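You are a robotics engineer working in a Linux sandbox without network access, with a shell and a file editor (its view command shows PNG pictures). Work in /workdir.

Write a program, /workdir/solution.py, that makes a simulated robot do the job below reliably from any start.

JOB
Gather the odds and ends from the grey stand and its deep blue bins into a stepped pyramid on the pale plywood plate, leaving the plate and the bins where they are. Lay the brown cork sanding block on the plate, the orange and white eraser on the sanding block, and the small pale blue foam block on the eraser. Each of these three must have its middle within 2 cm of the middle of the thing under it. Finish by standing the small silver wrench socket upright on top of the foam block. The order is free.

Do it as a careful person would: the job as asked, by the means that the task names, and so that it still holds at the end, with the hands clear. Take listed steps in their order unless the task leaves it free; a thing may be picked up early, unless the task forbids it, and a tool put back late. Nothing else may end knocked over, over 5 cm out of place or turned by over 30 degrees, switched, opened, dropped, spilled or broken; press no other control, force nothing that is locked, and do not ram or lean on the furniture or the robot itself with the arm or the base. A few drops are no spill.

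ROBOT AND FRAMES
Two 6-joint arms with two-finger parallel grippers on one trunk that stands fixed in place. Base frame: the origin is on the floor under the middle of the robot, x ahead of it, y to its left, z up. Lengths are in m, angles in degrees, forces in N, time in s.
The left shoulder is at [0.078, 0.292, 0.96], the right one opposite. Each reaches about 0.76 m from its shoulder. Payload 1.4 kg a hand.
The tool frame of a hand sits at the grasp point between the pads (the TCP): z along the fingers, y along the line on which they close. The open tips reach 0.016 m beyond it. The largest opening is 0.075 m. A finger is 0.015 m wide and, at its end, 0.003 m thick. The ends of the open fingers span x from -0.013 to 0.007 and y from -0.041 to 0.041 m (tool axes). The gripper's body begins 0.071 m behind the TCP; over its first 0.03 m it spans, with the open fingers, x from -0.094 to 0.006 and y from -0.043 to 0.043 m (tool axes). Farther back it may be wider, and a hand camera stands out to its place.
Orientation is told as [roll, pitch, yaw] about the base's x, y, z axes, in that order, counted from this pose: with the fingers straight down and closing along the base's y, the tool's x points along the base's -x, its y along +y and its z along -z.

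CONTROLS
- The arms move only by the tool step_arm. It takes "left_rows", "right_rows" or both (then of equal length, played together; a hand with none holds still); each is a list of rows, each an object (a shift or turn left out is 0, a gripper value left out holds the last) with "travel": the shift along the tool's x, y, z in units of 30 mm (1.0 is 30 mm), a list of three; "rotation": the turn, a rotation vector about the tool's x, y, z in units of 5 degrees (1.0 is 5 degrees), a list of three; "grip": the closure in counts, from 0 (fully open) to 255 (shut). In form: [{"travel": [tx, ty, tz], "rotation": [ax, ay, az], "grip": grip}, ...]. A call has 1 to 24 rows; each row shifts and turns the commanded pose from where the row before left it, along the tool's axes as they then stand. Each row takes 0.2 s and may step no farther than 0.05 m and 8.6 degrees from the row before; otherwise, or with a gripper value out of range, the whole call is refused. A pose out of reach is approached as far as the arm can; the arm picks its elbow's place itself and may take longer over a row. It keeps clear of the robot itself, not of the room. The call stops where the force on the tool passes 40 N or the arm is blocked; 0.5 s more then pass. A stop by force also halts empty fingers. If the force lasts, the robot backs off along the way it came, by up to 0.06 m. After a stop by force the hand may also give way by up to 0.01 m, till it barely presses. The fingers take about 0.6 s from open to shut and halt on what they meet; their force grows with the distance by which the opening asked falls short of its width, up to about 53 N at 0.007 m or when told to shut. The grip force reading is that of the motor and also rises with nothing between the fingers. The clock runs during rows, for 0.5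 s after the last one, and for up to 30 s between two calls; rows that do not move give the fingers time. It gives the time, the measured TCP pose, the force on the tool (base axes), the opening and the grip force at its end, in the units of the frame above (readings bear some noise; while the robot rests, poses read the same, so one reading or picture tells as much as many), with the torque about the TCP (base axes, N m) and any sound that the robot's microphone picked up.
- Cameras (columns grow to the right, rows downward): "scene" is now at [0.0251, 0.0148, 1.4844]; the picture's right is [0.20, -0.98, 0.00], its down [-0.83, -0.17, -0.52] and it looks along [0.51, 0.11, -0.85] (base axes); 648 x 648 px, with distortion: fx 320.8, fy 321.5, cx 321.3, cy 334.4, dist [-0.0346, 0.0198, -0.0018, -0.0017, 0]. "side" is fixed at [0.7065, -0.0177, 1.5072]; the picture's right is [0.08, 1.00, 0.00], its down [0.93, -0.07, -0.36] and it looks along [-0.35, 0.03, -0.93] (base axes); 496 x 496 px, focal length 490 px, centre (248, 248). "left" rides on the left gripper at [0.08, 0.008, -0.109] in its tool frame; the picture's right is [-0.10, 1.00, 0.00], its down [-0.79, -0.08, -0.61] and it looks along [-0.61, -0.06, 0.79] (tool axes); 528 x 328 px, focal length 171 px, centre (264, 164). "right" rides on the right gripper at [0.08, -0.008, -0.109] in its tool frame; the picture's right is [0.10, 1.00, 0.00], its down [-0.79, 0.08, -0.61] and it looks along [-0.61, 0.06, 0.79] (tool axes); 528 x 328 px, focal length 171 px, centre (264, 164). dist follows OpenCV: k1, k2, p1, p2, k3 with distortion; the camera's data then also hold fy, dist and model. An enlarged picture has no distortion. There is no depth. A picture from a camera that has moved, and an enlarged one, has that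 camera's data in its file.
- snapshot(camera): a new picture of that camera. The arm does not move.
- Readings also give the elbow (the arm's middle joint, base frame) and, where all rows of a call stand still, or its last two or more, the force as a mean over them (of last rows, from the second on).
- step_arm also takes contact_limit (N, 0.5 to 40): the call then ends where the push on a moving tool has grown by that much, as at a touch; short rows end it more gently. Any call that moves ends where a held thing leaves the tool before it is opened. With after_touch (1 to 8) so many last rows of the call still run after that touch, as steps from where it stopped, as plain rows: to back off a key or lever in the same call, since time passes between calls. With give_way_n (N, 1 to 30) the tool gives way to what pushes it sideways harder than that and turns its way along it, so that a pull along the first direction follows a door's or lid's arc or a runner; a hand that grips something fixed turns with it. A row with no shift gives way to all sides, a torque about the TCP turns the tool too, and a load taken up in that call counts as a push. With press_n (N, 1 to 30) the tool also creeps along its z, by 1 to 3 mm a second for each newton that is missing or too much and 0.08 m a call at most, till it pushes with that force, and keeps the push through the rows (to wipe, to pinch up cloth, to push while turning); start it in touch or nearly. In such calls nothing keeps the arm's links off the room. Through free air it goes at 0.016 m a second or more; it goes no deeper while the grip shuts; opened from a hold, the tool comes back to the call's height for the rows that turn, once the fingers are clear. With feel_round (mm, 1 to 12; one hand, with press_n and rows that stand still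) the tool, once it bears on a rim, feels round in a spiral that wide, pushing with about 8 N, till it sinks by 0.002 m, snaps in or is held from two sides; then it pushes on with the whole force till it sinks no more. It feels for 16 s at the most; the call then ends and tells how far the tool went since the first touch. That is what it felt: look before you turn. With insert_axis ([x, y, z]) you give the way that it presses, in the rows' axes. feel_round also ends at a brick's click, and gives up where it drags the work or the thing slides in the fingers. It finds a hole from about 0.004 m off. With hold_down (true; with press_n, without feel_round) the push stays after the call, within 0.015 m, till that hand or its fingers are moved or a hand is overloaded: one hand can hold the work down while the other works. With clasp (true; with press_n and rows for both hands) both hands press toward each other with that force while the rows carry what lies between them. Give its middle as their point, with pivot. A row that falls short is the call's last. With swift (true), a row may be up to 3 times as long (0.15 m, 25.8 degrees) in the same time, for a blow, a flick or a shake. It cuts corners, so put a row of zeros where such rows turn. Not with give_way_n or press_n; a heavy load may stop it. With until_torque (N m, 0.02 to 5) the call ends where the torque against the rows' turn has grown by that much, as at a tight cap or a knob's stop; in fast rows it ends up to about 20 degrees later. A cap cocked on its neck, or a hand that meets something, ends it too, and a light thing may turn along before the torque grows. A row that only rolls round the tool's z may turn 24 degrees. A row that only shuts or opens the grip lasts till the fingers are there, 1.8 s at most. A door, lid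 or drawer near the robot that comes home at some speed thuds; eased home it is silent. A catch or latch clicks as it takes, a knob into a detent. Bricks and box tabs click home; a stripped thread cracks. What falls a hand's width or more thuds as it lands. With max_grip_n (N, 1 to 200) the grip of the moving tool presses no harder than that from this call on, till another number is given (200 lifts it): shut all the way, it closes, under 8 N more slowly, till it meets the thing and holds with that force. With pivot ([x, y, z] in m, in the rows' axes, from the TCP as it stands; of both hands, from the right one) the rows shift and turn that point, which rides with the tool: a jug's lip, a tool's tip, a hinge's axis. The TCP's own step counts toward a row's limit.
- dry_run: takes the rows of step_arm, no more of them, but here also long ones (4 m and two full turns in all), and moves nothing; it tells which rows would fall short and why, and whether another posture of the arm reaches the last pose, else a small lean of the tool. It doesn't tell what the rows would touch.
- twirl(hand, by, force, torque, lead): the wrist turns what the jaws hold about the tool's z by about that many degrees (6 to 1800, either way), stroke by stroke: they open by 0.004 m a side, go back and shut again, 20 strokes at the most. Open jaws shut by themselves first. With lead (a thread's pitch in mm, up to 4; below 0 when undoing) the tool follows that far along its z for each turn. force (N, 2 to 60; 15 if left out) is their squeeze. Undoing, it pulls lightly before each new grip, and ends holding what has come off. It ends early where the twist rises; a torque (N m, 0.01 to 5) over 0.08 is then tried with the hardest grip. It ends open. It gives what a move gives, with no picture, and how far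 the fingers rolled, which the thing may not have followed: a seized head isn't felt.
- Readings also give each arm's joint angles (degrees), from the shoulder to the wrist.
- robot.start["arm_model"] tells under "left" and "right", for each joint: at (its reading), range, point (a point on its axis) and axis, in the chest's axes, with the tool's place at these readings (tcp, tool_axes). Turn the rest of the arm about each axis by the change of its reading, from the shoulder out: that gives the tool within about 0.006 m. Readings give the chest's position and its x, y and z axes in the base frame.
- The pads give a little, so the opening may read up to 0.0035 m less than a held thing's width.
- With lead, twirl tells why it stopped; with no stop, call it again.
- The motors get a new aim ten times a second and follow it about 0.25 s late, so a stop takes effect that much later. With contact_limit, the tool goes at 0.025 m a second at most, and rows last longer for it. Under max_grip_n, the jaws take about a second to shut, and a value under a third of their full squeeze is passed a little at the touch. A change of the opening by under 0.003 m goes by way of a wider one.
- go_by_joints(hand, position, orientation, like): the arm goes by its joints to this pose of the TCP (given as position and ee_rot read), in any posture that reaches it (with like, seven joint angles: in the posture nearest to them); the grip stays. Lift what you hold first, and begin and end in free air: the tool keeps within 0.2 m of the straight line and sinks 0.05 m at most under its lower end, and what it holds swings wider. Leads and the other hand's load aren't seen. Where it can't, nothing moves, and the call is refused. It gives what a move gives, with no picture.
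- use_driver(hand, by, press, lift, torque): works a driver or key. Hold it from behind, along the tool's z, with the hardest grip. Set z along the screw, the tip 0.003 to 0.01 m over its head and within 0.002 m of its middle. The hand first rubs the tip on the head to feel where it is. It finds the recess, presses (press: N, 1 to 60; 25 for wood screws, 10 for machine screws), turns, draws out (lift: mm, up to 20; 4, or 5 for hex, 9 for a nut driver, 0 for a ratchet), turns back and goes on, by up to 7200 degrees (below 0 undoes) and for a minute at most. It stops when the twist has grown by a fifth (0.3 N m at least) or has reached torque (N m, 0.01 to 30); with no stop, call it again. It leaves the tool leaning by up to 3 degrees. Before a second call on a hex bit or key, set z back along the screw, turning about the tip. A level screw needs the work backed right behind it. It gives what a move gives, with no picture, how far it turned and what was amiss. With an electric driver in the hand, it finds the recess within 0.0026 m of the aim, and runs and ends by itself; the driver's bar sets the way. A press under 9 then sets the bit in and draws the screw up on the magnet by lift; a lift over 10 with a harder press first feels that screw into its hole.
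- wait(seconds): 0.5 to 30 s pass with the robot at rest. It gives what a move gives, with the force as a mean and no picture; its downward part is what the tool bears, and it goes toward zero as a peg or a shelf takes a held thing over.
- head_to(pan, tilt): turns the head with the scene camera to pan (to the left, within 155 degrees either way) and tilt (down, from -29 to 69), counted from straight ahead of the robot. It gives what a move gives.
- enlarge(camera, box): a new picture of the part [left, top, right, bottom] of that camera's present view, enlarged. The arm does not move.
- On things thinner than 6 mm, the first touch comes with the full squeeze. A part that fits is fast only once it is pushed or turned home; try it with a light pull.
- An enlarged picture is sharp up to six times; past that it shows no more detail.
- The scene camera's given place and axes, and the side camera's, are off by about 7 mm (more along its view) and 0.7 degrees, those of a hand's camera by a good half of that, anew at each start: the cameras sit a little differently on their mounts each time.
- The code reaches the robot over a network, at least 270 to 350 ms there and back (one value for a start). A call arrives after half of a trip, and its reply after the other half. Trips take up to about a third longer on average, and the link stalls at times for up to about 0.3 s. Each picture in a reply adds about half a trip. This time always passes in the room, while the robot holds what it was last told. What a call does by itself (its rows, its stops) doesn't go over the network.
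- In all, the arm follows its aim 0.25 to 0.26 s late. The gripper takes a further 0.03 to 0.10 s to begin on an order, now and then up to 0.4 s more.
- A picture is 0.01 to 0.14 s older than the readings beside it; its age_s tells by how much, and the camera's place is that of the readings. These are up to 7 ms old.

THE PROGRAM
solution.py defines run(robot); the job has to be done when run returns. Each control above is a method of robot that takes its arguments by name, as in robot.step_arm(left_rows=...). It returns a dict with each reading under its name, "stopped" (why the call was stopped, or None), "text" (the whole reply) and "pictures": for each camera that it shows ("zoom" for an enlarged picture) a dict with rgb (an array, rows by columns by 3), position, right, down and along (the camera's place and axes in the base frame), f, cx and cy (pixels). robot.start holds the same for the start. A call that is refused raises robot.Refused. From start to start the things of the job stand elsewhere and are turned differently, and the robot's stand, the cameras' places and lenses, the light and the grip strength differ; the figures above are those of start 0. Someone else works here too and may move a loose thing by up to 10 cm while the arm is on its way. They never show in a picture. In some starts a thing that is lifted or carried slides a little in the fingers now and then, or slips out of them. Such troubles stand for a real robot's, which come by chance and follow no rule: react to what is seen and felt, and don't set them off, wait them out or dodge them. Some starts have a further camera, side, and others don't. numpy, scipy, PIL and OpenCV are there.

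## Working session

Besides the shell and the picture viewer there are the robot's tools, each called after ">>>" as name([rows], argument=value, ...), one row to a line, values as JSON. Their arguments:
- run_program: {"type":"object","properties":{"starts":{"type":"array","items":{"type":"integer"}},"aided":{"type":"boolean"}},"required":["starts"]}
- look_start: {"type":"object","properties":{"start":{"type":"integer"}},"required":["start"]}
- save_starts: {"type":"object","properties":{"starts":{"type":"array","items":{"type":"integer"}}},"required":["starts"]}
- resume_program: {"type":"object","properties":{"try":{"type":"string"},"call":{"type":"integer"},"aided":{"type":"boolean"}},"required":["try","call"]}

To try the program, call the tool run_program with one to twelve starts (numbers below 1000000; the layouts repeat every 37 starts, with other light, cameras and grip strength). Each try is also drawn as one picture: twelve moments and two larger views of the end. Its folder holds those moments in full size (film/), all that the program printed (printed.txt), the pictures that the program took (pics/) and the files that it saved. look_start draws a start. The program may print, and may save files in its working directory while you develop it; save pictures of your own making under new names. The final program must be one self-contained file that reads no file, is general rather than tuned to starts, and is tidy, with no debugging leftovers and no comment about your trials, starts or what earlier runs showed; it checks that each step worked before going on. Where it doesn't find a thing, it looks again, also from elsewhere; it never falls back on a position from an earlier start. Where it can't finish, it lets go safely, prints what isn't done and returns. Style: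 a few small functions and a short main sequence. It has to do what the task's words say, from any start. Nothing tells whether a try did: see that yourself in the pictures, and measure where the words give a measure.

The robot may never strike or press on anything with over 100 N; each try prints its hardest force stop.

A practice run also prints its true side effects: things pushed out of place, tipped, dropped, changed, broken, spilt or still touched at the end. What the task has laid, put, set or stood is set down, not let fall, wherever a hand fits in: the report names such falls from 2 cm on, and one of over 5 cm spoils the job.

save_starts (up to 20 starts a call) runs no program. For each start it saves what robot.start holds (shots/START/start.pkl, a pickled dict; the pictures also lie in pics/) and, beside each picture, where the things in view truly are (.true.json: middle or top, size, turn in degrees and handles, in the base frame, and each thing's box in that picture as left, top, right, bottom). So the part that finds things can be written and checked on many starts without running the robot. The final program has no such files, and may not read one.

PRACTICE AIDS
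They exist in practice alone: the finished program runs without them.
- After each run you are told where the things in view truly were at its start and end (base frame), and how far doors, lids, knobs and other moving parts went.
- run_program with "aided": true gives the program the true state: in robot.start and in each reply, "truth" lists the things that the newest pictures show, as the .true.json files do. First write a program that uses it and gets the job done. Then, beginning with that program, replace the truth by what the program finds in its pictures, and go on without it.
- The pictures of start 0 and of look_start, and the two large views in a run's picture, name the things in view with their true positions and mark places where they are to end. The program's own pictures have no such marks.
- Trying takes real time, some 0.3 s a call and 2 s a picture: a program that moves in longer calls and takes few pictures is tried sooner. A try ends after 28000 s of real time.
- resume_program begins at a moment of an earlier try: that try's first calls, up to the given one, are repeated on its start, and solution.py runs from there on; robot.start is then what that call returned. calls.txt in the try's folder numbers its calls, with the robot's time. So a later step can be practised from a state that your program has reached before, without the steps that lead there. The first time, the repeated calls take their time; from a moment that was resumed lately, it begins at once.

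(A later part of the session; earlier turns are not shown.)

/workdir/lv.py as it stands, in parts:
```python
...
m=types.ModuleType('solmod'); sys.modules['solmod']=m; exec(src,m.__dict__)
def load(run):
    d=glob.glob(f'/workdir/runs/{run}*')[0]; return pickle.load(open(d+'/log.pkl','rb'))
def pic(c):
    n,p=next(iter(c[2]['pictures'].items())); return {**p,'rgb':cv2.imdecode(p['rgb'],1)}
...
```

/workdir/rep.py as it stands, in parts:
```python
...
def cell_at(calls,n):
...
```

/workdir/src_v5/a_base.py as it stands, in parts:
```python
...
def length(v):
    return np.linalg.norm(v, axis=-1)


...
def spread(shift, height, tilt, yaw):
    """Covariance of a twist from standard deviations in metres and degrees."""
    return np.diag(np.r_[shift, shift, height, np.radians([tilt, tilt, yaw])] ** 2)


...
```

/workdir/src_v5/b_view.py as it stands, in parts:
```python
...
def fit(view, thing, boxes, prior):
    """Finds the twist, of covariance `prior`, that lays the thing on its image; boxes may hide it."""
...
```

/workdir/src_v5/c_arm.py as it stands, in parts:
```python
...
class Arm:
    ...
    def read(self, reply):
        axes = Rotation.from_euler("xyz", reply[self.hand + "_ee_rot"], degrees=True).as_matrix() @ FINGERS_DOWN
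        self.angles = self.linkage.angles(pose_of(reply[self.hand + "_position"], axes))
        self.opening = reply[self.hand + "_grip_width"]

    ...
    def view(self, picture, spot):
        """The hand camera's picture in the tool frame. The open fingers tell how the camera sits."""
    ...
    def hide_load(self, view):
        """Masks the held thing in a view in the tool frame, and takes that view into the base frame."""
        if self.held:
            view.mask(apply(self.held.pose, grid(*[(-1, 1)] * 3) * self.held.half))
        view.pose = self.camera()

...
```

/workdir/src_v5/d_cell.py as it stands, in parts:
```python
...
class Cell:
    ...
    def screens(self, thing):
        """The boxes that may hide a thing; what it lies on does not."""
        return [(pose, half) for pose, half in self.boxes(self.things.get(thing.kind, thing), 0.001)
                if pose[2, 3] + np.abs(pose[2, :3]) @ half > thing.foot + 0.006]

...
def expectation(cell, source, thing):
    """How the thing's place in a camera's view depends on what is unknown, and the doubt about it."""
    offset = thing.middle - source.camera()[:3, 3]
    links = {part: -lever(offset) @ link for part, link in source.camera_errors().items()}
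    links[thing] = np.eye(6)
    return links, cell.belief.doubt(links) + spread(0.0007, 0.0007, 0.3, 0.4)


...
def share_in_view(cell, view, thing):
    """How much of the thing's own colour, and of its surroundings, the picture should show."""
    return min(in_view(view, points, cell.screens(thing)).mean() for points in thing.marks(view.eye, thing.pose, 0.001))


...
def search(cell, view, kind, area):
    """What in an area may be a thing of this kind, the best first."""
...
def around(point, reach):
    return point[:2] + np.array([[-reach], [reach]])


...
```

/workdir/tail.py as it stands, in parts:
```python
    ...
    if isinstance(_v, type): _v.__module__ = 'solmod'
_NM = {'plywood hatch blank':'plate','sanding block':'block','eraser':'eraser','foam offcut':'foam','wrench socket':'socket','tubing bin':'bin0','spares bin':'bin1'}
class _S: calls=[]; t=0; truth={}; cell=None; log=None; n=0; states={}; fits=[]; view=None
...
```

```bash
cd /workdir && cat rep.py t36.py t14.py t26.py summ.py lv.py; ls runs | tail -30; du -sh runs; df -h . | tail -1
```

```text
"""replays one look offline: rep.replay(calls,n,wanted) -> cell,arm,view,records"""
import sys,types,pickle,io
from lv import *
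class Bot:
    def __init__(s,calls,n): s.calls,s.n=calls,n; s.start={'pictures':{k:{**p,'rgb':np.zeros((648,648,3) if k=='scene' else (328,528,3),np.uint8)} for k,p in calls[0][2]['pictures'].items()}}
    def snapshot(s,camera): return {'pictures':{camera:pic(s.calls[s.n])}}
def cell_at(calls,n):
    cell=state(calls[n]); cell.robot=Bot(calls,n); cell.head.robot=cell.robot
    if not hasattr(cell,'stand'): cell.stand=None; cell.untouched=False
    if not hasattr(cell,'handled'): cell.handled=set()
    for a in cell.arms:
        a.robot=cell.robot
        if not hasattr(a,'snags'): a.snags=[]
        if a.held and a.held.kind=='eraser': a.held.__class__=m.Eraser
    if 'eraser' in cell.things: cell.things['eraser'].__class__=m.Eraser
    return cell,next(a for a in cell.arms if a.hand==calls[n][1]['camera'])
def draw(im,view,thing,pose,boxes,K,c):
    P=thing.outline(view.eye,pose)[0]; P=P[~m.hidden_by(boxes,view.eye,P.mean(1))]
    for e in view.pixels(P): cv2.polylines(im,[np.int32(np.clip(((e+.5)*K-.5)*16,-1e5,1e5))],False,c,1,cv2.LINE_AA,4)
if __name__=='__main__':
    np.set_printoptions(precision=1,suppress=True,linewidth=200)
    calls,_=load(sys.argv[1]); kind=sys.argv[2]; ims=[]; old=m.fit
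    for n in map(int,sys.argv[3:]):
        cell,arm=cell_at(calls,n)
        def f(view,thing,boxes,prior):
            r=old(view,thing,boxes,prior)
            if thing.kind==kind:
                tw,c=m.colour_fit(view,thing,boxes,prior); K=5
                print(n,'sd',np.sqrt(np.diag(prior))[:3]*1000,'colour',tw[:3]*1000,np.degrees(tw[3:]),f'{c:.2f}','final',r.twist[:3]*1000,np.degrees(r.twist[3:]),f'{r.contrast:.2f} {r.strength:.2f}')
                L=view.likeness(thing.colour).max(2); L=np.nan_to_num((L-np.nanmin(L))/(np.nanmax(L)-np.nanmin(L)),nan=.5)
                for base in (view.rgb[...,::-1].astype(np.uint8),cv2.cvtColor(np.uint8(L*255),cv2.COLOR_GRAY2BGR)):
                    im=cv2.resize(base,None,fx=K,fy=K,interpolation=cv2.INTER_CUBIC)
                    draw(im,view,thing,m.nudged(thing.pose,tw),boxes,K,(0,255,255)); draw(im,view,thing,m.nudged(thing.pose,r.twist),boxes,K,(0,255,0))
                    c0=np.int32(view.pixels(thing.middle)*K).clip(190); im=im[c0[1]-150:c0[1]+150,c0[0]-190:c0[0]+190].copy(); cv2.putText(im,str(n),(4,16),0,.6,(0,255,255),2); ims.append(im)
            return r
        m.fit=f; m.look(cell,arm); m.fit=old
    cv2.imwrite('/tmp/lv.png',sheet(ims,4)); print('ok')
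# filter prior against a loosened one, on every look at the thing to be gripped
import sys,glob,re
from rep import *
np.set_printoptions(precision=1,suppress=True,linewidth=220)
rows=[]
for d in sorted(sum((glob.glob(f'runs/{r}*') for r in sys.argv[2:]),[])):
    calls,_=pickle.load(open(d+'/log.pkl','rb')); kind=None; L=open(d+'/trace.txt').read().splitlines(); seq=[]
    for l in L:
        if ' PICK ' in l: kind=l.split('PICK ')[1].split()[0]; seq=[]
        elif 'TROUBLE' in l or ' PLACE ' in l: kind=None
        elif kind and ' look ' in l:
            n=int(l[1:l.index(']')].split()[0]); cell,arm=cell_at(calls,n)
            if kind not in cell.things: continue
            th=cell.things[kind]; v=arm.view(pic(calls[n]),cell.things['plate'].middle); arm.hide_load(v)
            links = {part: -m.lever(th.middle - v.eye) @ link for part, link in arm.camera_errors().items()}; links[th]=np.eye(6)
            prior = cell.belief.doubt(links) + m.spread(0.0007, 0.0007, 0.3, 0.4); B=cell.screens(th)
            f=m.fit(v,th,B,prior); W=prior+links[arm.drift]@m.spread(.005,.005,2,1)@links[arm.drift].T; g=m.fit(v,th,B,W)
            rows.append((d[5:],n,kind,m.length(th.middle-v.eye),f.contrast,f.strength,g.contrast,g.strength,g.twist-f.twist,f.twist@np.linalg.solve(prior,f.twist),g.twist@np.linalg.solve(prior,g.twist),arm.pose()[:3,:3]))
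    if len(rows)>900: break
pickle.dump(rows,open(sys.argv[1],'wb'))
from dev import *
from t11 import mk,desc
for s in map(int,sys.argv[1:]):
    cell=mk(s); out=[]; t0=time.time()
    for below,k in zip(STACK,STACK[1:]):
        t=cell.things[k]; g=Goal(cell.things[below])
        p,g2=plan_route(cell,Planner(cell,t,cell.arms),g)
        if not p.arm: out.append(f'{k} NONE'); t.pose=g.pose(k,np.eye(3)); continue
        out.append(f'{k[0]}:{p.arm.hand[0]} {p.cost:.1f} w{p.opening*1000:.0f} {desc(t.pose@p.grasp)} s{length((p.grasp@[0,0,.01,1])[:2])*1000:.0f}'+('' if g2 is g else ' VIA'))
        t.pose=g.pose(k,np.eye(3))
    print(s,' | '.join(out),round(time.time()-t0),flush=True)
"""python t26.py RUN first last : commanded minus read joint angles"""
import sys
from lv import *
from scipy.spatial.transform import Rotation
np.set_printoptions(precision=2,suppress=True,linewidth=220,floatmode='fixed',sign=' ')
def tool(r,h): return m.pose_of(r[h+'_position'],Rotation.from_euler('xyz',r[h+'_ee_rot'],degrees=True).as_matrix()@m.FINGERS_DOWN)
def series(calls):
    st=calls[0][2]; L={h:m.Linkage(st,h) for h in ('left','right')}; cmd={h:tool(st,h) for h in L}; q={h:L[h].angles(cmd[h]) for h in L}; t=0
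    for n,c in enumerate(calls):
        if c[0]!='step_arm': continue
        h='left' if 'left_rows' in c[1] else 'right'; r=c[2]; a0=L[h].angles(cmd[h]); path=[]
        for row in c[1][h+'_rows']:
            cmd[h]=cmd[h]@m.pose_of(np.array(row.get('travel',(0,0,0)))*.03,m.turn(np.radians(5*np.array(row.get('rotation',(0,0,0.)))))); path.append(L[h].angles(cmd[h]))
        a=L[h].angles(cmd[h]); q1=L[h].angles(tool(r,h)); bad=bool(r['stopped']) or 'out of reach' in r['text']
        yield dict(n=n,h=h,a0=a0,a=a,q0=q[h],q=q1,grip='grip' in c[1][h+'_rows'][0],bad=bad,t=r['t'],t0=t,path=np.array(path),w=r[h+'_grip_width'],L=L[h])
        q[h]=q1; t=r['t']
        if bad: return
if __name__=='__main__':
    calls,_=load(sys.argv[1])
    for s in series(calls):
        if int(sys.argv[2])<=s['n']<=int(sys.argv[3]): print(s['n'],s['h'][0],'G' if s['grip'] else ' ',f"{s['t']-s['t0']:.1f}",'da',(s['a']-s['a0'])[:5],'dq',(s['q']-s['q0'])[:5],'e',(s['a']-s['q'])[:5])
"""python summ.py RUNPREFIX : one line a start"""
import sys,glob,re
for d in sorted(glob.glob(f'/workdir/runs/{sys.argv[1]}_*'),key=lambda d:int(d.split('start')[1])):
    L=open(d+'/trace.txt').read().splitlines(); out=[]
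    for l in L:
        n=l[1:l.index(']')].split()[0] if l.startswith('[') else ''
        b=l[l.index(']')+1:].strip() if l.startswith('[') else l
        if b.startswith('PICK'): p=b.split(); out.append(f'{p[1][0]}{p[2][0]}{p[3]}')
        elif b.startswith('PLACED'): out.append('='+re.sub(r'\s+',',',b.split('true')[1].strip(' []').strip()).replace('.','').rsplit(',',1)[0] if 'true [' in b else '=')
        elif b.startswith('TROUBLE'): out.append(f'<{n}:{b[8:]}>')
        elif b.startswith('TRUTH'): out.append(f'({n}:{b.split()[2]}'+re.sub(r'[\s.]+',' ',b[b.index("["):])+')')
        elif b.startswith(('STOPPED','THUD','PUSH','CRASH')): out.append(f'!{n}:{b[:40]}')
    print(d.split('_')[-1],' '.join(out))
"""python lv.py RUN call call ... : draws the fits on the pictures of these calls -> /tmp/lv.png"""
import sys,pickle,types,io,glob,cv2,numpy as np
src=''.join(open(f).read() for f in sorted(glob.glob('/workdir/src/*.py')))
m=types.ModuleType('solmod'); sys.modules['solmod']=m; exec(src,m.__dict__)
def load(run):
    d=glob.glob(f'/workdir/runs/{run}*')[0]; return pickle.load(open(d+'/log.pkl','rb'))
def pic(c):
    n,p=next(iter(c[2]['pictures'].items())); return {**p,'rgb':cv2.imdecode(p['rgb'],1)}
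class U(pickle.Unpickler):
    def persistent_load(s,k): return None if k=='robot' else np.zeros((648,648,3),np.uint8)
def state(c): return U(io.BytesIO(c[3])).load()
def tile(calls,fits,n,k=1.5,raw=False):
    im=pic(calls[n])['rgb'][...,::-1]; k=k*528/max(im.shape[1],528) if im.shape[0]!=im.shape[1] else k*328/im.shape[0]
    im=cv2.resize(im,None,fx=k,fy=k,interpolation=cv2.INTER_CUBIC)
    for f in fits:
        if f[0]==n and not raw:
            for e in f[6]:
                if np.abs(e).max()<5000: cv2.polylines(im,[np.round(((e+.5)*k-.5)*16).astype(np.int32)],False,(0,255,0) if f[7] else (0,0,255),1,cv2.LINE_AA,4)
    cv2.putText(im,str(n),(4,16),0,.6,(0,255,255),2); return im
def sheet(ims,cols=2):
    h=max(i.shape[0] for i in ims); w=max(i.shape[1] for i in ims); out=np.zeros((h*((len(ims)+cols-1)//cols),w*cols,3),np.uint8)
    for k,i in enumerate(ims): out[k//cols*h:k//cols*h+i.shape[0],k%cols*w:k%cols*w+i.shape[1]]=i
    return out
if __name__=='__main__':
    calls,fits=load(sys.argv[1]); a=[x for x in sys.argv[2:] if x!='raw']
    ns=[int(x) for x in a] or [n for n,c in enumerate(calls) if n and c[2]['pictures']]
    k=1.5 if len(ns)<=6 else 1 if len(ns)<=12 else .75
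    cv2.imwrite('/tmp/lv.png',sheet([tile(calls,fits,n,k,'raw' in sys.argv) for n in ns],2 if len(ns)<=6 else 3 if len(ns)<=12 else 5)); print('ok',ns)
017_start27
017_start28
017_start29
018_start11
018_start20
019_start20
020_start11
020_start20
020_start30
020_start31
020_start32
020_start33
021_start11
021_start31
021_start34
021_start35
021_start36
021_start43
021_start44
021_start57
022_start38
022_start39
022_start40
022_start41
022_start42
022_start45
022_start46
022_start47
022_start72
022_start81
3.5G	runs
/dev/vda        252G  5.3G   76G   7% /
```

```bash
cd /workdir && cat > t40.py <<'EOF'
# the fit where the wanted thing is believed to be, against the best find of a search round it
import sys,glob,re,time
from rep import *
np.set_printoptions(precision=1,suppress=True,linewidth=220)
NM={'plate':'plywood hatch blank','block':'sanding block','eraser':'eraser','foam':'foam offcut','socket':'wrench socket'}
rows=[]
for d in sorted(sum((glob.glob(f'runs/{r}*') for r in sys.argv[2:]),[])):
    calls,_=pickle.load(open(d+'/log.pkl','rb')); kind=None; L=open(d+'/trace.txt').read().splitlines(); k=0
    for l in L:
        if ' PICK ' in l: kind=l.split('PICK ')[1].split()[0]; k=0
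        elif 'TROUBLE' in l or ' PLACE ' in l: kind=None
        elif kind and ' look ' in l:
            n=int(l[1:l.index(']')].split()[0]); cell,arm=cell_at(calls,n); k+=1
            if kind not in cell.things or k>3: continue
            th=cell.things[kind]; v=arm.view(pic(calls[n]),cell.things['plate'].middle); arm.hide_load(v)
            tr=[t for t in calls[n][2].get('truth') or [] if t['name']==NM[kind]]
            off=m.length((np.array(tr[0]['centre'])-th.middle)[:2]) if tr else np.nan
            share=m.share_in_view(cell,v,th)
            f=m.fit(v,th,cell.screens(th),m.expectation(cell,arm,th)[1]); t0=time.time()
            finds=m.search(cell,v,kind,m.around(th.middle,0.11)); g=m.NO_FIT; dist=0
            if finds:
                g=m.fit(v,finds[0],cell.screens(finds[0]),m.spread(.006,.003,.5,8)); dist=m.length((finds[0].middle-th.middle-f.twist[:3])[:2])
            rows.append((d[5:],n,kind,k,share,off,f.contrast,f.strength,g.contrast,g.strength,dist,time.time()-t0))
pickle.dump(rows,open(sys.argv[1],'wb'))
EOF
(time python t40.py /tmp/mv1.pkl 022 ) > /tmp/o1.txt 2>&1 & (time python t40.py /tmp/mv2.pkl 021 020 017) > /tmp/o2.txt 2>&1; wait; tail -5 /tmp/o1.txt /tmp/o2.txt
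```

```text
tail: option used in invalid context -- 5
```

```bash
cd /workdir && cat /tmp/o1.txt /tmp/o2.txt; cat > t41.py <<'EOF'
import pickle,sys,numpy as np
rows=sum((pickle.load(open(f,'rb')) for f in sys.argv[1:]),[])
print(len(rows),'mean time',np.mean([r[-1] for r in rows]))
for r in rows:
    d,n,kind,k,share,off,c,s,gc,gs,dist,t=r
    a=min(c,1)+2*s; b=min(gc,1)+2*gs
    if off>0.025 or (dist>0.008 and b>a-0.1):
        print(f'{d} {n} {kind} k{k} share {share:.2f} off {off*1000:.0f} here {c:.2f}/{s:.2f}={a:.2f} find {gc:.2f}/{gs:.2f}={b:.2f} dist {dist*1000:.0f} t{t:.1f}')
EOF
python t41.py /tmp/mv1.pkl /tmp/mv2.pkl
```

```text
real	1m6.968s
user	1m5.271s
sys	0m0.545s
Traceback (most recent call last):
  File "/workdir/t40.py", line 20, in <module>
    finds=m.search(cell,v,kind,m.around(th.middle,0.11)); g=m.NO_FIT; dist=0
  File "<string>", line 1032, in search
  File "<string>", line 547, in fit
  File "<string>", line 469, in colour_fit
  File "<string>", line 223, in marks
  File "<string>", line 206, in outline
  File "<string>", line 94, in apply
ValueError: matmul: Input operand 1 has a mismatch in its core dimension 0, with gufunc signature (n?,k),(k,m?)->(n?,m?) (size 3 is different from 0)

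real	1m5.876s
user	1m2.548s
sys	0m2.320sTraceback (most recent call last):
  File "/workdir/t41.py", line 2, in <module>
    rows=sum((pickle.load(open(f,'rb')) for f in sys.argv[1:]),[])
  File "/workdir/t41.py", line 2, in <genexpr>
    rows=sum((pickle.load(open(f,'rb')) for f in sys.argv[1:]),[])
                          ~~~~^^^^^^^^
FileNotFoundError: [Errno 2] No such file or directory: '/tmp/mv2.pkl'
```

```bash
cd /workdir && cat > /tmp/dbg.py <<'EOF'
import sys; sys.argv=['t40.py','/tmp/mv2.pkl','021','020','017']
sys.path.insert(0,'/workdir')
import traceback
try: exec(open('/workdir/t40.py').read())
except ValueError:
    tb=sys.exc_info()[2]
    while tb.tb_next:
        tb=tb.tb_next; f=tb.tb_frame
        if f.f_code.co_name=='colour_fit': print(d,n,kind,f.f_locals['thing'].pose,f.f_locals['view'].eye)
EOF
python /tmp/dbg.py; python t41.py /tmp/mv1.pkl
```

```text
runs/021_start31 28 block [[-1.  -0.   0.3  0.5]
 [ 0.3 -0.   1.   0. ]
 [ 0.   1.   0.   0.6]
 [ 0.   0.   0.   1. ]] [0.5 0.1 0.6]
152 mean time 0.37292247853781046
022_start38 8 block k1 share 0.95 off 69 here 0.64/0.36=1.36 find 0.99/0.72=2.44 dist 48 t0.4
022_start38 10 block k2 share 0.98 off 54 here 0.81/0.52=1.86 find 0.90/0.62=2.14 dist 7 t0.4
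022_start38 12 block k3 share 1.00 off 50 here 0.94/0.64=2.21 find 0.97/0.69=2.34 dist 10 t0.4
022_start38 29 block k1 share 1.00 off 33 here 1.00/0.72=2.44 find 0.99/0.69=2.37 dist 1 t0.8
022_start38 33 block k2 share 1.00 off 31 here 0.94/0.72=2.38 find 0.94/0.68=2.31 dist 1 t0.8
022_start38 36 block k3 share 0.89 off 31 here 0.82/0.63=2.08 find 0.91/0.57=2.05 dist 3 t0.8
022_start39 34 eraser k3 share 0.00 off 71 here 0.00/0.00=0.00 find 0.00/0.00=0.00 dist 0 t0.0
022_start39 50 eraser k1 share 1.00 off 5 here 0.00/0.00=0.00 find 1.00/0.64=2.29 dist 9 t0.7
022_start41 20 block k1 share 0.77 off 19 here 0.89/0.51=1.90 find 0.92/0.71=2.35 dist 20 t0.8
022_start41 22 block k2 share 0.94 off 21 here 0.59/0.31=1.21 find 0.95/0.71=2.37 dist 13 t0.6
022_start47 51 eraser k2 share 0.16 off 11 here 0.00/0.00=0.00 find 0.75/0.43=1.61 dist 26 t0.3
022_start72 24 block k3 share 0.79 off 4 here 0.82/0.61=2.05 find 0.82/0.64=2.09 dist 17 t0.4
022_start72 111 foam k2 share 1.00 off 81 here 0.00/0.00=0.00 find 1.00/0.71=2.41 dist 91 t0.3
022_start81 116 socket k2 share 0.71 off 10 here 0.00/0.00=0.00 find 0.00/0.00=0.00 dist 116 t0.4
022_start81 128 socket k1 share 0.96 off 11 here 0.78/0.36=1.51 find 0.86/0.50=1.85 dist 116 t1.4
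022_start81 132 socket k3 share 0.58 off 10 here 0.00/0.00=0.00 find 0.92/0.60=2.13 dist 116 t0.6
022_start81 183 socket k2 share 0.21 off 9 here 0.00/0.00=0.00 find 0.89/0.60=2.09 dist 110 t1.0
```

```bash
cd /workdir && sed -n 1,75p runs/022_start41/trace.txt | cut -c1-230
```

```text
[  1   3.1]     move l 282 miss [-1.3 -1.   1.9]
[  2   6.2]     move r 264 miss [-1.6 -2.   3.3]
[  3   6.2]   head True bin:0.67/0.60/4 [342.9 245.6 662.5] 
[  3   6.2]   head True bin:0.85/0.63/1 [510.8 242.4 662.5] 
[  3   6.2]   head True pla:0.98/0.66/7 [493.  -97.4 606. ] [ -3.  -11.4   0. ]
[  3   6.2]   head True blo:0.99/0.73/0 [696.3  41.9 615. ] [  0.3 -10.1  -0. ]
[  4   6.2]   head True era:0.94/0.69/0 [334.7 247.2 610. ] [-2.3 -6.8 -0. ]
[  5   6.2]   head True foa:0.88/0.68/0 [506.2 226.3 615. ] [-0.8 -7.7 -0. ]
[  7   6.2]   head True soc:1.18/0.50/0 [380.3 -32.  614. ] [ -1.7 -10.   -0. ]
[  7   6.2]   head True sta:0.68/0.70/0 [533.4 107.7 600. ] 
[  7   6.2] PICK block left 2.2 y-5 p52 r-3 to plate
[  8  22.0]     move l 523 miss [-1.7  2.5 -5.4]
[  9  22.0]   look l z0.762 jump [ -0.2   9.5 -10.3]  blo:1.00/0.72/3 blo:1.00/0.72/2 blo:1.00/0.72/3
[  9  22.0]  plan 2.2 w75 y-4 p52 r-3 [-28.1   0.4   7.4]
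[ 10  25.6]     move l 90 miss [0.5 0.6 0.2]
[ 11  25.6]   look l z0.682 jump [8.1 0.4 1. ]  blo:0.96/0.67/5 blo:0.98/0.70/2 blo:0.96/0.67/5
[ 12  27.5]     move l 8 miss [1.3 0.2 2.1]
[ 13  29.0]     move l 30 miss [-4.7  1.6 -4.4]
[ 14  29.0]   look l z0.650 jump [ 1.3 -2.5  0.3]  blo:0.91/0.66/2 blo:0.90/0.66/0 blo:0.91/0.66/2
[ 15  31.0]     move l 7 miss [-1.2  1.3 -5.7]
[ 16  32.2]     move l 6 miss [-0.8  0.3 -0.9]
[ 16  32.2] TROUBLE the left arm cannot reach there
[ 16  32.2] INSPECT [705.7  41.4 615. ] ['block']
[ 17  34.7]     move l 141 miss [ 1.8 -1.3  5.3]
[ 18  34.7]   look l z0.774 jump [0. 0. 0.]  
[ 18  34.7]   locate block True blo:0.99/0.72/0 [711.2  40.6 615. ] yaw-0 [ 15.2 -11.4   0. ] 180.0
[ 18  34.7] PICK block left 3.2 y-0 p52 r-3 to plate
[ 19  42.0]     move l 74 miss [-1.2  0.3  5.3]
[ 20  42.0]    LOOSENED
[ 20  42.0]   look l z0.728 jump [ 8.7 -3.4 19.5]  blo:0.89/0.51/45 blo:0.99/0.71/16 blo:0.99/0.71/16
[ 21  44.8]     move l 33 miss [ 1.1 -0.6  0.8]
[ 22  44.8]    LOOSENED
[ 22  44.8]   look l z0.687 jump [-13.    4.9 -15.9]  blo:0.59/0.31/16 blo:0.98/0.71/17 blo:0.98/0.71/17
[ 23  47.3]     move l 26 miss [ 4.6 -1.   5. ]
[ 24  47.3]   look l z0.687 jump [-0.9 -2.4  0.1]  blo:0.97/0.67/5 blo:0.97/0.70/0 blo:0.97/0.67/5
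[ 24  47.3]  plan 2.7 w75 y-0 p52 r-3 [-39.1  -0.    7.3]
[ 25  49.4]     move l 7 miss [-2.9  0.6 -3.6]
[ 26  50.6]     move l 5 miss [ 2.4 -1.5  2. ]
[ 27  51.9]     move l 3 miss [-0.6  0.5 -1.3]
[ 28  53.3]     move l 27 miss [-0.1 -0.4  0.1]
[ 29  53.3]   look l z0.654 jump [ 0.1 -0.4 -0.4]  blo:0.88/0.66/0 blo:0.88/0.63/0 blo:0.88/0.66/0
[ 30  55.9]     move l 32 miss [ 1.2 -0.1  4.5]
[ 31  55.9]   look l z0.627 jump [ 0.5 -1.3 -0.8]  blo:0.76/0.58/1 blo:0.84/0.60/4 blo:0.76/0.58/1
[ 32  57.8]     move l 5 miss [-0.4 -0.3  0.3]
[ 33  59.3]     grip 0.0000 -> 0.0619 
[ 34  62.0]     move l 111 miss [ -8.9   4.2 -21.3]
[ 34  62.0] PLACE block
[ 35  65.3]     move l 197 miss [ 2.1 -0.5 -1.4]
[ 36  65.3]   look l z0.678 jump [-2.4  2.2  1.5] held [-1.2  0. ] 0.5 blo:0.97/0.77/1 blo:0.98/0.77/1 blo:0.75/0.60/17 blo:0.97/0.77/10 blo:0.95/0.77/3 blo:0.97/0.77/1 pla:0.98/0.60/1 soc:1.08/0.58/1
[ 37  67.4]     move l 4 miss [-0.4 -0.7  0.3]
[ 38  69.0]     move l 33 miss [0.1 1.5 0.5]
[ 39  69.0]   look l z0.645 jump [0.9 1.  0.1] held [-0.3  0.5] -0.1 blo:0.99/0.76/0 blo:0.99/0.76/0 blo:0.71/0.49/6 blo:0.99/0.76/16 blo:0.98/0.76/3 blo:0.99/0.76/1 soc:1.03/0.44/0 pla:1.00/0.58/2
[ 40  71.5]     move l 12 miss [ 3.8 -2.6  5.2]
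[ 41  73.0]     grip 0.0750 -> 0.0750 [ 6.1 -9.5  3.5]
[ 42  75.0]     move l 50 miss [ 3.3 -1.3  3.3]
[ 43  75.0]   look l z0.690 jump [ 0.7 -0.4 -0.5]  blo:0.99/0.67/1 blo:0.98/0.67/0 blo:0.99/0.67/1 soc:1.00/0.61/0 pla:1.00/0.60/1
[ 43  75.0] PLACED block believed [ 4.4 -4.1 21.1] true [ 4. -4. 21.]
[ 43  75.0] PICK eraser left 3.6 y-90 p36 r-0 to block
[ 44  87.9]     grip 0.0710 -> 0.0711 
[ 45  92.4]     move l 363 miss [2.5 0.5 0.8]
[ 46  92.4]   look l z0.774 jump [-0.8  4.4 -3. ]  era:1.00/0.73/4 era:1.00/0.73/2 era:1.00/0.73/4 bin:0.70/0.59/1
[ 46  92.4]  plan 3.2 w71 y-91 p36 r-0 [ -0.  -10.5  12.9]
[ 47  98.5]     move l 94 miss [ 2.2  0.4 -0. ]
[ 48  98.5]   look l z0.682 jump [-0.7 -0.8 -2.1]  era:0.98/0.79/1 era:0.99/0.79/1 era:0.98/0.79/1
[ 49 100.4]     move l 4 miss [2.2 1.  0.2]
[ 50 102.0]     move l 41 miss [ 0.1 -0.4 -0.8]
[ 51 102.0]   look l z0.641 jump [-0.5 -1.3 -0.6]  era:0.55/0.59/1 era:0.68/0.59/1 era:0.55/0.59/1
[ 52 104.1]     move l 19 miss [-0.1  0.   0.5]
[ 53 104.1]   look l z0.623 jump [0. 0. 0.]  
[ 54 106.4]     grip 0.0000 -> 0.0613 
[ 55 108.9]     move l 90 miss [-1.  -0.1  1.2]
[ 55 108.9] PLACE eraser
[ 56 114.2]     move l 392 miss [-5.3 -1.8  0.7]
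[ 57 114.2]   look l z0.705 jump [-1.1  0.7  2.4] held [-0.9  0.2] 1.4 era:1.00/0.67/2 era:1.00/0.67/1 era:0.84/0.67/28 era:1.00/0.67/17 era:1.00/0.67/18 era:1.00/0.67/1 blo:1.00/0.66/0 blo:1.00/0.66/0 blo:1.00/0.66/0 pla:1.00/0.5
[ 58 116.5]     move l 4 miss [ 0.  -0.6 -0.5]
```

```bash
cd /workdir && grep -n "" runs/022_start39/trace.txt | sed -n 38,100p | cut -c1-230
```

```text
38:[ 28  68.5]     grip 0.0520 -> 0.0521 
39:[ 29  72.2]     move l 356 miss [-0.2 -0.3 -2.4]
40:[ 30  72.2]   look l z0.761 jump [  3.5 -14.3   5. ]  era:1.00/0.83/7 era:1.00/0.83/5 era:1.00/0.83/7 blo:0.99/0.72/3 soc:0.69/0.59/1 bin:0.83/0.58/8
41:[ 31  78.0]     move l 16 miss [-1.8  1.6 -1.3]
42:[ 32  78.0]   look l z0.763 jump [-0.7 -1.3  1.7]  era:0.99/0.86/1 era:0.99/0.86/1 era:0.99/0.86/1 blo:0.99/0.71/1 soc:0.69/0.63/1 bin:0.84/0.60/2
43:[ 32  78.0]  plan 2.7 w52 y1 p16 r-0 [26.7 -0.  13.8]
44:[ 33  84.6]    TRUTH moved eraser [ 7. 59.  0.] tilt 0
45:[ 33  84.6]     move l 77 miss [-0.7 -0.3 -0.7]
46:[ 34  84.6]    TRUTH moved eraser [0. 5. 0.] tilt 0
47:[ 34  84.6]   look l z0.684 jump [-2.2  0.2 -1.3]  bin:0.81/0.49/3
48:[ 35  86.9]     move l 41 miss [ 0.9 -0.7  0.3]
49:[ 36  86.9]   look l z0.644 jump [-0.3  0.6 -1.7]  bin:0.65/0.40/2
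50:[ 37  88.8]     move l 3 miss [ 1.7 -0.6  0.8]
51:[ 38  90.2]     move l 2 miss [-1.7  1.4 -0.2]
52:[ 39  91.5]     move l 2 miss [ 0.2 -0.7 -0.3]
53:[ 40  93.0]     move l 20 miss [-1.2  0.7 -1.1]
54:[ 41  93.0]   look l z0.623 jump [ 0.6 -0.4 -1.6]  bin:0.68/0.44/2
55:[ 42  97.1]     grip 0.0000 -> 0.0000 
56:[ 42  97.1] TROUBLE the fingers did not close on the eraser
57:[ 43  98.5]     grip 0.0200 -> 0.0199 
58:[ 44 100.6]     move l 65 miss [ 1.9  0.1 -0.3]
59:[ 44 100.6] INSPECT [413.3 145.  662.5] ['eraser']
60:[ 45 103.3]     move l 132 miss [16.4 -5.3  0.5]
61:[ 46 103.3]   look l z0.798 jump [ 0.  -1.  13.8]  foa:0.00/0.00/0 blo:0.00/0.00/0 pla:0.00/0.00/0 soc:0.00/0.00/0 bin:0.57/0.52/26
62:[ 47 103.3]   locate eraser True era:0.97/0.52/0 [428.5 216.1 610. ] yaw1 [4.5 2.1 0. ] -180.0
63:[ 47 103.3] PICK eraser left 2.9 y-89 p0 r-3 to [353.6 -80.7 600. ]
64:[ 48 120.5]     grip 0.0710 -> 0.0711 
65:[ 49 124.4]     move l 106 miss [ 0.4 -0.7  0.4]
66:[ 50 124.4]   look l z0.778 jump [-13.    3.9  -0.1]  era:0.00/0.00/0 era:0.00/0.00/0 era:0.00/0.00/0 foa:0.93/0.71/0 bin:0.77/0.53/20 bin:0.85/0.42/4 era:0.00/0.00/0
67:[ 50 124.4] TROUBLE the eraser is not where it was
68:[ 50 124.4] INSPECT [422.6 138.5 662.7] ['eraser']
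69:[ 51 127.4]     move l 124 miss [-1.1  0.6 -0.2]
70:[ 52 127.4]   look l z0.799 jump [-1.4 -1.3 -2.8]  foa:0.91/0.54/1 bin:0.70/0.77/5
71:[ 53 127.4]   locate eraser True era:0.97/0.68/0 [417.4 206.5 610. ] yaw-179 [-6.6 -7.5 -0. ] -180.0
72:[ 53 127.4] PICK eraser left 4.1 y5 p16 r3 to block
73:[ 54 142.1]     grip 0.0520 -> 0.0517 
74:[ 55 146.0]     move l 127 miss [-0.4  0.1 -0.9]
75:[ 56 146.0]    LOOSENED
76:[ 56 146.0]   look l z0.747 jump [ 7.5  4.  -0.9]  era:1.00/0.73/2 era:1.00/0.85/1 era:1.00/0.85/1 soc:0.68/0.69/0 bin:0.80/0.51/6
77:[ 57 153.5]     grip 0.0360 -> 0.0360 
78:[ 58 154.8]     move l 10 miss [ 4.  -0.1  0.2]
79:[ 59 154.8]   look l z0.749 jump [-1.7  0.8 -1.1]  era:1.00/0.85/1 era:1.00/0.85/0 era:1.00/0.85/1 soc:0.54/0.68/0 bin:0.78/0.61/3
80:[ 59 154.8]  plan 3.8 w36 y1 p16 r0 [26.7 -0.  13.9]
81:[ 60 162.7]     move l 66 miss [-2.3  0.6 -0.5]
82:[ 61 162.7]   look l z0.683 jump [-0.4  0.8 -3. ]  bin:0.81/0.49/4
83:[ 62 165.1]     move l 42 miss [ 0.3 -0.3  0.4]
84:[ 63 165.1]   look l z0.643 jump [-0.7  0.6 -2.7]  bin:0.79/0.39/4
85:[ 64 167.0]     move l 3 miss [-3.2  0.4 -1.1]
86:[ 65 168.3]     move l 3 miss [-0.  -0.2  0.5]
87:[ 66 170.0]     move l 20 miss [ 2.7 -1.   0.2]
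88:[ 67 170.0]   look l z0.624 jump [0. 0. 0.]  bin:0.80/0.34/1
89:[ 68 171.9]     move l 3 miss [-0.3  0.5 -0.3]
90:[ 69 174.0]     grip 0.0000 -> 0.0206 
91:[ 70 175.8]     move l 40 miss [-0.5  0.9 -0.4]
92:[ 70 175.8] PLACE eraser
93:[ 71 180.3]     move l 287 miss [ 0.7 -2.   3.8]
94:[ 72 180.3]   look l z0.708 jump [-8.6 -2.  -0.9] held [1.8 1.5] 0.6 era:0.98/0.72/2 era:0.98/0.72/1 era:0.98/0.49/7 era:0.98/0.72/2 era:1.00/0.35/1 era:1.00/0.71/0 blo:1.00/0.69/2 blo:1.00/0.69/1 blo:1.00/0.69/2 pla:1.00/0.58/
95:[ 73 182.9]     move l 15 miss [-2.3  4.3 -2.7]
96:[ 74 182.9]   look l z0.706 jump [-0.5  0.5  1.4] held [0.1 0.2] 0.6 era:1.00/0.72/0 era:1.00/0.73/0 era:0.95/0.42/1 era:0.98/0.73/8 era:0.99/0.39/1 era:1.00/0.73/0 blo:1.00/0.68/1 blo:1.00/0.68/0 blo:1.00/0.68/1 pla:1.00/0.61/
97:[ 75 185.2]     move l 6 miss [ 2.8 -1.5  5.7]
98:[ 76 186.7]     move l 7 miss [-2.6  1.8 -6.1]
99:[ 77 188.2]     move l 7 miss [ 2.7 -2.4  3.2]
100:[ 78 189.5]     move l 5 miss [ 0.8 -0.7 -0.2]
```

```bash
cd /workdir && sed -n 9,100p runs/022_start72/trace.txt | cut -c1-150; python t26.py 022_start72 1 60
```

```text
[  5   6.1]   head True sta:0.62/0.69/3 [576.1  72.2 600. ] 
[  5   6.1] INSPECT [344.2 154.4 662.5] ['socket']
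[  6  16.3]     move l 331 miss [-0.9  0.4 -2.1]
[  7  16.3]   look l z0.786 jump [ 1.8 -3.4 -0. ]  era:1.00/0.79/1 foa:1.00/0.69/1 pla:0.98/0.59/2 bin:0.86/0.70/3
[  7  16.3]   locate socket False soc:0.00/0.00/0
[  7  16.3] INSPECT [513.1 155.3 662.5] ['socket']
[  8  20.3]     move l 148 miss [ 0.2  1.6 -0.2]
[  9  20.3]   look l z0.788 jump [ 1.3  0.5 -0.8]  foa:1.00/0.69/1 era:1.00/0.79/1 blo:1.00/0.68/2 bin:0.72/0.70/1
[ 10  20.3]   locate socket False soc:0.50/0.64/1
[ 10  20.3] INSPECT [400. 100.] ['socket']
[ 12  28.8]     move l 162 miss [-1.4  0.1 -3.8]
[ 13  28.8]   look l z0.790 jump [ 1.3 -2.5  0.2]  foa:1.00/0.48/1 era:1.00/0.75/0 pla:0.98/0.58/0 blo:0.99/0.66/0 bin:0.72/0.54/1 bin:0.73/0.65/2
[ 13  28.8]   locate socket False soc:0.00/0.00/0
[ 13  28.8] INSPECT [ 400. -100.] ['socket']
[ 14  32.8]     move l 233 miss [-2.8 -1.  -0.2]
[ 15  32.8]   look l z0.788 jump [-1.3 -1.6  2.5]  pla:0.99/0.62/3 era:1.00/0.78/3 bin:0.71/0.64/4
[ 16  32.8]   locate socket True soc:0.88/0.48/1 [ 504.7 -245.7  614. ] yaw-1 [-1.3 -4.7 -0. ] 175.0
[ 16  32.8] PICK block right 2.9 y5 p56 r6 to plate
[ 17  47.3]     move l 520 miss [-1.6  0.5  2.3]
[ 18  52.8]     move r 569 miss [-1.2 -1.2 -3.6]
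[ 19  52.8]   look r z0.713 jump [  2.5  -4.3 -15. ]  blo:0.99/0.73/5 blo:0.98/0.73/4 blo:0.99/0.73/5
[ 19  52.8]  plan 3.5 w75 y5 p56 r6 [ 5.7 -0.2 11.5]
[ 20  59.0]     move r 41 miss [-0.9  0.5 -2.2]
[ 21  59.0]   look r z0.684 jump [ 2.   3.1 -0.3]  blo:0.93/0.71/5 blo:0.93/0.72/2 blo:0.93/0.71/5
[ 22  60.9]     move r 4 miss [-0.7 -0.1 -4.2]
[ 23  62.3]     move r 22 miss [5.3 3.5 8.1]
[ 24  62.3]    LOOSENED
[ 24  62.3]   look r z0.666 jump [15.7  4.2  0.9]  blo:0.82/0.61/6 blo:0.86/0.65/8 blo:0.86/0.65/8
[ 24  62.3] TROUBLE the right arm cannot reach there
[ 25  65.0]     move r 50 miss [ -6.2  -3.7 -15.1]
[ 25  65.0] INSPECT [674.2 -17.1 614.9] ['block']
[ 26  66.4]     move r 15 miss [3.1 1.4 6.7]
[ 27  68.5]     move r 115 miss [-2.6  0.3 -5.4]
[ 28  68.5]   look r z0.768 jump [ 1.2 -0.2  1.7]  bin:0.83/0.66/1
[ 28  68.5]   locate block True blo:0.98/0.72/2 [678.9 -17.2 615. ] yaw2 [ 7.9  5.8 -0. ] 180.0
[ 28  68.5] PICK block right 4.1 y10 p49 r12 to plate
[ 29  78.3]     move r 91 miss [-0.1 -2.3 -3.4]
[ 30  78.3]   look r z0.720 jump [-3.3 -2.7 -0.6]  blo:1.00/0.73/3 blo:0.99/0.73/1 blo:1.00/0.73/3
[ 31  82.8]     move r 21 miss [4.  0.3 7.1]
[ 32  82.8]   look r z0.709 jump [-0.8  2.1  0. ]  blo:0.99/0.73/2 blo:1.00/0.73/0 blo:0.99/0.73/2
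[ 32  82.8]  plan 3.8 w75 y9 p56 r9 [-5.3 -0.5 11.5]
[ 33  88.9]     move r 24 miss [-1.8 -1.   0.3]
[ 34  88.9]   look r z0.687 jump [ 2.2  1.3 -0.7]  blo:0.94/0.73/2 blo:0.94/0.73/0 blo:0.94/0.73/2
[ 35  90.8]     move r 5 miss [ 0.1 -0.2 -0.1]
[ 36  92.2]     move r 29 miss [0.8 0.9 1.9]
[ 37  92.2]    LOOSENED
[ 37  92.2]   look r z0.660 jump [ 4.9  4.  -0.3]  blo:0.83/0.45/1 blo:0.84/0.72/2 blo:0.84/0.72/2
[ 38  94.0]     move r 5 miss [ -9.8  -4.5 -22.8]
[ 39  95.7]     move r 25 miss [-1.5 -1.8  1. ]
[ 40  97.7]     move r 33 miss [-3.7 -1.5 -7.9]
[ 41  97.7]   look r z0.618 jump [0. 0. 0.]  blo:0.22/0.29/1 blo:0.62/0.09/6 blo:0.22/0.29/1 blo:0.23/0.15/29
[ 41  97.7] TROUBLE the block is not where it was
[ 42 100.7]     move r 81 miss [12.3  4.1 32.9]
[ 42 100.7] INSPECT [679.6 -15.6 615. ] ['block']
[ 43 103.1]     move r 126 miss [1.6 2.3 5.6]
[ 44 103.1]   look r z0.779 jump [1.2 1.1 2.8]  bin:0.85/0.63/2
[ 44 103.1]   locate block True blo:0.99/0.72/3 [681.2 -14.9 615. ] yaw2 [10.2  8.1 -0. ] 180.0
[ 44 103.1] PICK block right 4.6 y10 p44 r9 to plate
[ 45 115.3]     move r 70 miss [ 5.6 -1.2 15.6]
[ 46 115.3]    LOOSENED
[ 46 115.3]   look r z0.755 jump [ 0.6 -0.9 -0.3]  blo:1.00/0.68/1 blo:1.00/0.73/0 blo:1.00/0.73/0
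[ 46 115.3]  plan 4.6 w75 y10 p40 r9 [-50.8  -1.3   9.2]
[ 47 120.7]     move r 71 miss [1.6 2.7 1.9]
[ 48 120.7]   look r z0.686 jump [-0.3  2.1  1.6]  blo:0.99/0.71/4 blo:0.99/0.71/1 blo:0.99/0.71/4 bin:0.75/0.55/2
[ 49 122.8]     move r 29 miss [2.6 0.7 3.4]
[ 50 122.8]   look r z0.659 jump [ 1.1  2.  -0.4]  blo:0.95/0.71/3 blo:0.94/0.71/1 blo:0.95/0.71/3
[ 51 124.6]     move r 4 miss [-3.5 -3.  -8.2]
[ 52 126.0]     move r 9 miss [-3.6 -1.3 -6. ]
[ 53 127.3]     move r 7 miss [-0.8 -0.  -2.8]
[ 54 129.3]     move r 29 miss [-11.6  -6.1 -17.2]
[ 55 129.3]   look r z0.607 jump [0. 0. 0.]  blo:0.00/0.00/0 blo:0.67/0.19/11 blo:0.00/0.00/0 blo:0.33/0.48/7
[ 55 129.3] TROUBLE the block is not where it was
[ 56 132.3]     move r 85 miss [ 6.2  4.5 19.7]
[ 56 132.3] INSPECT [682.4 -13.5 614.9] ['block']
[ 57 134.1]     move r 79 miss [ -9.8  -4.1 -14.4]
[ 58 134.1]   look r z0.760 jump [ 0.  -0.9  1.3]  bin:0.93/0.68/1
[ 58 134.1]   locate block True blo:0.99/0.59/0 [683.1 -15.1 615. ] yaw3 [12.1  8.9 -0. ] -179.0
[ 58 134.1] PICK block right 4.6 y11 p44 r6 to plate
[ 59 144.0]     move r 65 miss [5.7 1.2 6.1]
[ 60 144.0]   look r z0.745 jump [-0.1 -1.8 -3.1]  blo:1.00/0.73/3 blo:1.00/0.73/1 blo:1.00/0.73/3
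[ 60 144.0]  plan 4.5 w75 y10 p44 r6 [-50.7  -1.1   8.8]
[ 61 150.3]     move r 65 miss [ 7.5  3.  10.7]
[ 62 150.3]   look r z0.694 jump [-0.8  2.1  1.9]  blo:1.00/0.68/4 blo:0.99/0.72/1 blo:1.00/0.68/4 bin:0.80/0.59/1
[ 63 152.4]     move r 12 miss [2.1 0.7 3.2]
[ 64 154.1]     move r 32 miss [-1.4 -1.5 -0.7]
[ 65 154.1]   look r z0.655 jump [-0.1  1.4  0.7]  blo:0.94/0.71/2 blo:0.94/0.71/1 blo:0.94/0.71/2
[ 66 155.9]     move r 3 miss [-1.1 -1.4 -1.9]
[ 67 157.2]     move r 3 miss [-0.3 -0.2 -1.3]
[ 68 158.8]     move r 29 miss [-1.2  0.2 -0.2]
[ 69 158.8]   look r z0.624 jump [ 1.4  2.1 -0.7]  blo:0.76/0.71/3 blo:0.79/0.71/1 blo:0.76/0.71/3
[ 70 160.7]     move r 3 miss [0.3 1.3 0.7]
[ 71 162.3]     grip 0.0000 -> 0.0642 
1 l   3.1 da [ 21.32 -57.46  18.07  -1.06  -0.60] dq [ 20.79 -57.53  17.94  -0.91  -0.01] e [ 0.53  0.07  0.13 -0.16 -0.60]
2 r   3.0 da [ -9.05 -59.32  12.17   6.46  -0.66] dq [ -8.55 -58.60  11.59   5.86  -0.77] e [-0.50 -0.72  0.57  0.60  0.11]
6 l   10.2 da [-18.97  76.81 -29.75   8.93  -4.96] dq [-18.22  76.15 -29.18   8.46  -5.18] e [-0.22  0.73 -0.43  0.31 -0.37]
8 l   4.0 da [ 15.87  20.18 -40.96  12.66  -8.25] dq [ 15.35  20.06 -40.98  12.68  -7.96] e [ 0.31  0.84 -0.40  0.29 -0.66]
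11 l   7.4 da [-33.71 -33.53  57.37 -31.71  14.21] dq [-33.19 -31.69  56.49 -31.03  13.19] e [-0.22 -1.00  0.47 -0.39  0.36]
12 l   1.1 da [ 0.00  0.00  0.00  0.00  0.00] dq [-0.01 -0.00  0.03 -0.03 -0.00] e [-0.21 -0.99  0.44 -0.36  0.36]
14 l   4.0 da [-28.14  33.45 -57.56  25.65  14.77] dq [-28.51  31.63 -56.31  24.89  14.98] e [ 0.15  0.83 -0.81  0.40  0.15]
17 l   14.5 da [ 64.68 -96.79  70.34 -15.65 -15.79] dq [ 64.61 -95.95  69.44 -15.09 -15.36] e [ 0.22 -0.01  0.09 -0.17 -0.28]
18 r   5.5 da [ 26.24 104.90 -57.53 -61.89 -13.94] dq [ 25.44 103.69 -57.14 -60.21 -13.39] e [ 0.30  0.49  0.19 -1.08 -0.45]
20 r   6.2 da [ 0.35  7.63 -5.94 -1.28 -1.19] dq [ 0.46  7.86 -6.19 -1.22 -1.29] e [ 0.19  0.26  0.45 -1.14 -0.35]
22 r   1.9 da [ 0.25  2.45 -6.11  6.01 -0.48] dq [ 0.27  3.01 -6.45  4.82 -0.65] e [ 0.16 -0.29  0.78  0.05 -0.18]
23 r   1.4 da [ 0.37  4.53 -3.87 -1.72 -0.21] dq [ 0.40  4.73 -5.89  0.06 -0.07] e [ 0.14 -0.49  2.80 -1.73 -0.31]
25 r   2.7 da [  0.01 -11.37   9.06   1.87   0.03] dq [-0.04 -9.83 10.98  0.76  0.03] e [ 0.19 -2.04  0.89 -0.62 -0.31]
26 r   1.4 da [-0.01 -2.36  2.01  0.92  0.01] dq [-0.04 -3.44  2.95 -0.89  0.12] e [ 0.22 -0.96 -0.05  1.20 -0.42]
27 r   2.1 da [ 3.52 -9.30 -8.60 46.94  1.51] dq [ 3.67 -8.20 -9.39 48.05  0.92] e [ 0.07 -2.06  0.73  0.08  0.17]
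29 r   9.8 da [ -7.81   3.95  16.72 -42.67  12.62] dq [ -7.52   2.30  16.36 -41.24  12.75] e [-0.22 -0.41  1.09 -1.35  0.04]
31 r   4.5 da [ 1.45  4.10 -1.56 -6.30 -4.98] dq [ 0.95  3.58 -1.74 -6.41 -4.55] e [ 0.28  0.11  1.26 -1.24 -0.39]
33 r   6.1 da [ 0.50  4.74 -2.55 -5.52 -1.46] dq [ 0.58  4.25 -1.22 -5.84 -1.64] e [ 0.20  0.60 -0.06 -0.92 -0.22]
35 r   1.9 da [-0.22  1.50 -3.25  2.87  0.66] dq [-0.11  1.74 -3.72  2.21  0.39] e [ 0.09  0.36  0.41 -0.26  0.05]
36 r   1.4 da [ 0.72  5.58 -4.84 -1.64 -0.88] dq [ 0.58  5.55 -5.28 -0.37 -0.41] e [ 0.23  0.38  0.85 -1.53 -0.42]
38 r   1.8 da [ 0.29  3.65 -8.07  6.15 -0.77] dq [ 0.30  6.12 -9.39  6.55 -0.74] e [ 0.22 -2.09  2.18 -1.93 -0.45]
39 r   1.7 da [-0.26 -3.42  2.49 -2.53  0.21] dq [-0.14 -4.92  6.86 -4.97 -0.03] e [ 0.10 -0.59 -2.19  0.50 -0.21]
40 r   2.0 da [  0.32  11.52 -14.40   4.23   0.16] dq [  0.24  13.24 -19.01   6.94  -0.17] e [ 0.18 -2.31  2.42 -2.21  0.12]
42 r   3.0 da [ -1.51 -19.83  21.50  -1.70   0.84] dq [ -1.18 -23.43  24.83  -5.25   0.64] e [-0.15  1.30 -0.91  1.35  0.32]
43 r   2.4 da [  6.40 -14.79  -1.45  44.29  -6.92] dq [  6.07 -13.13  -0.59  44.51  -6.06] e [ 0.18 -0.37 -1.77  1.12 -0.54]
45 r   12.2 da [ -6.42   1.10  15.88 -33.23  11.23] dq [ -6.25  -0.69  14.69 -32.01  10.45] e [ 0.02  1.42 -0.58 -0.10  0.24]
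47 r   5.4 da [  0.99  12.20 -12.03   3.99   0.37] dq [  0.93  13.18 -13.09   4.16   0.19] e [ 0.08  0.45  0.48 -0.27  0.43]
49 r   2.1 da [ 0.17  6.73 -8.13  2.58  0.89] dq [ 0.08  6.04 -6.93  1.45  0.88] e [ 0.17  1.14 -0.73  0.86  0.43]
51 r   1.8 da [ 0.22  1.71 -3.39  2.59 -1.03] dq [ 0.07  2.65 -3.69  3.01 -0.09] e [ 0.31  0.19 -0.43  0.43 -0.51]
52 r   1.4 da [ 0.09 -1.83  0.73 -1.05 -0.11] dq [ 0.16 -0.96  1.76 -1.30 -0.09] e [ 0.25 -0.68 -1.46  0.68 -0.53]
53 r   1.3 da [-0.07 -0.40 -0.25  0.62 -0.05] dq [-0.00  0.53 -1.76  1.00 -0.10] e [ 0.18 -1.61  0.05  0.30 -0.47]
54 r   2.0 da [  0.12   9.65 -10.10   1.68  -0.03] dq [ 0.08  9.29 -9.70  2.88 -0.18] e [ 0.22 -1.25 -0.34 -0.90 -0.31]
56 r   3.0 da [ -1.13 -20.04  21.78  -0.27   1.15] dq [ -0.71 -22.61  23.44  -3.15   0.54] e [-0.20  1.32 -2.00  1.99  0.31]
57 r   1.8 da [  1.98 -12.17   4.78  17.39  -3.26] dq [  1.67 -10.68   5.31  18.06  -2.49] e [ 0.11 -0.17 -2.53  1.31 -0.47]
59 r   9.9 da [ -2.15   5.31   4.00 -25.17   1.46] dq [ -2.01   4.74   1.33 -23.44   0.87] e [-0.03  0.39  0.13 -0.42  0.13]
```

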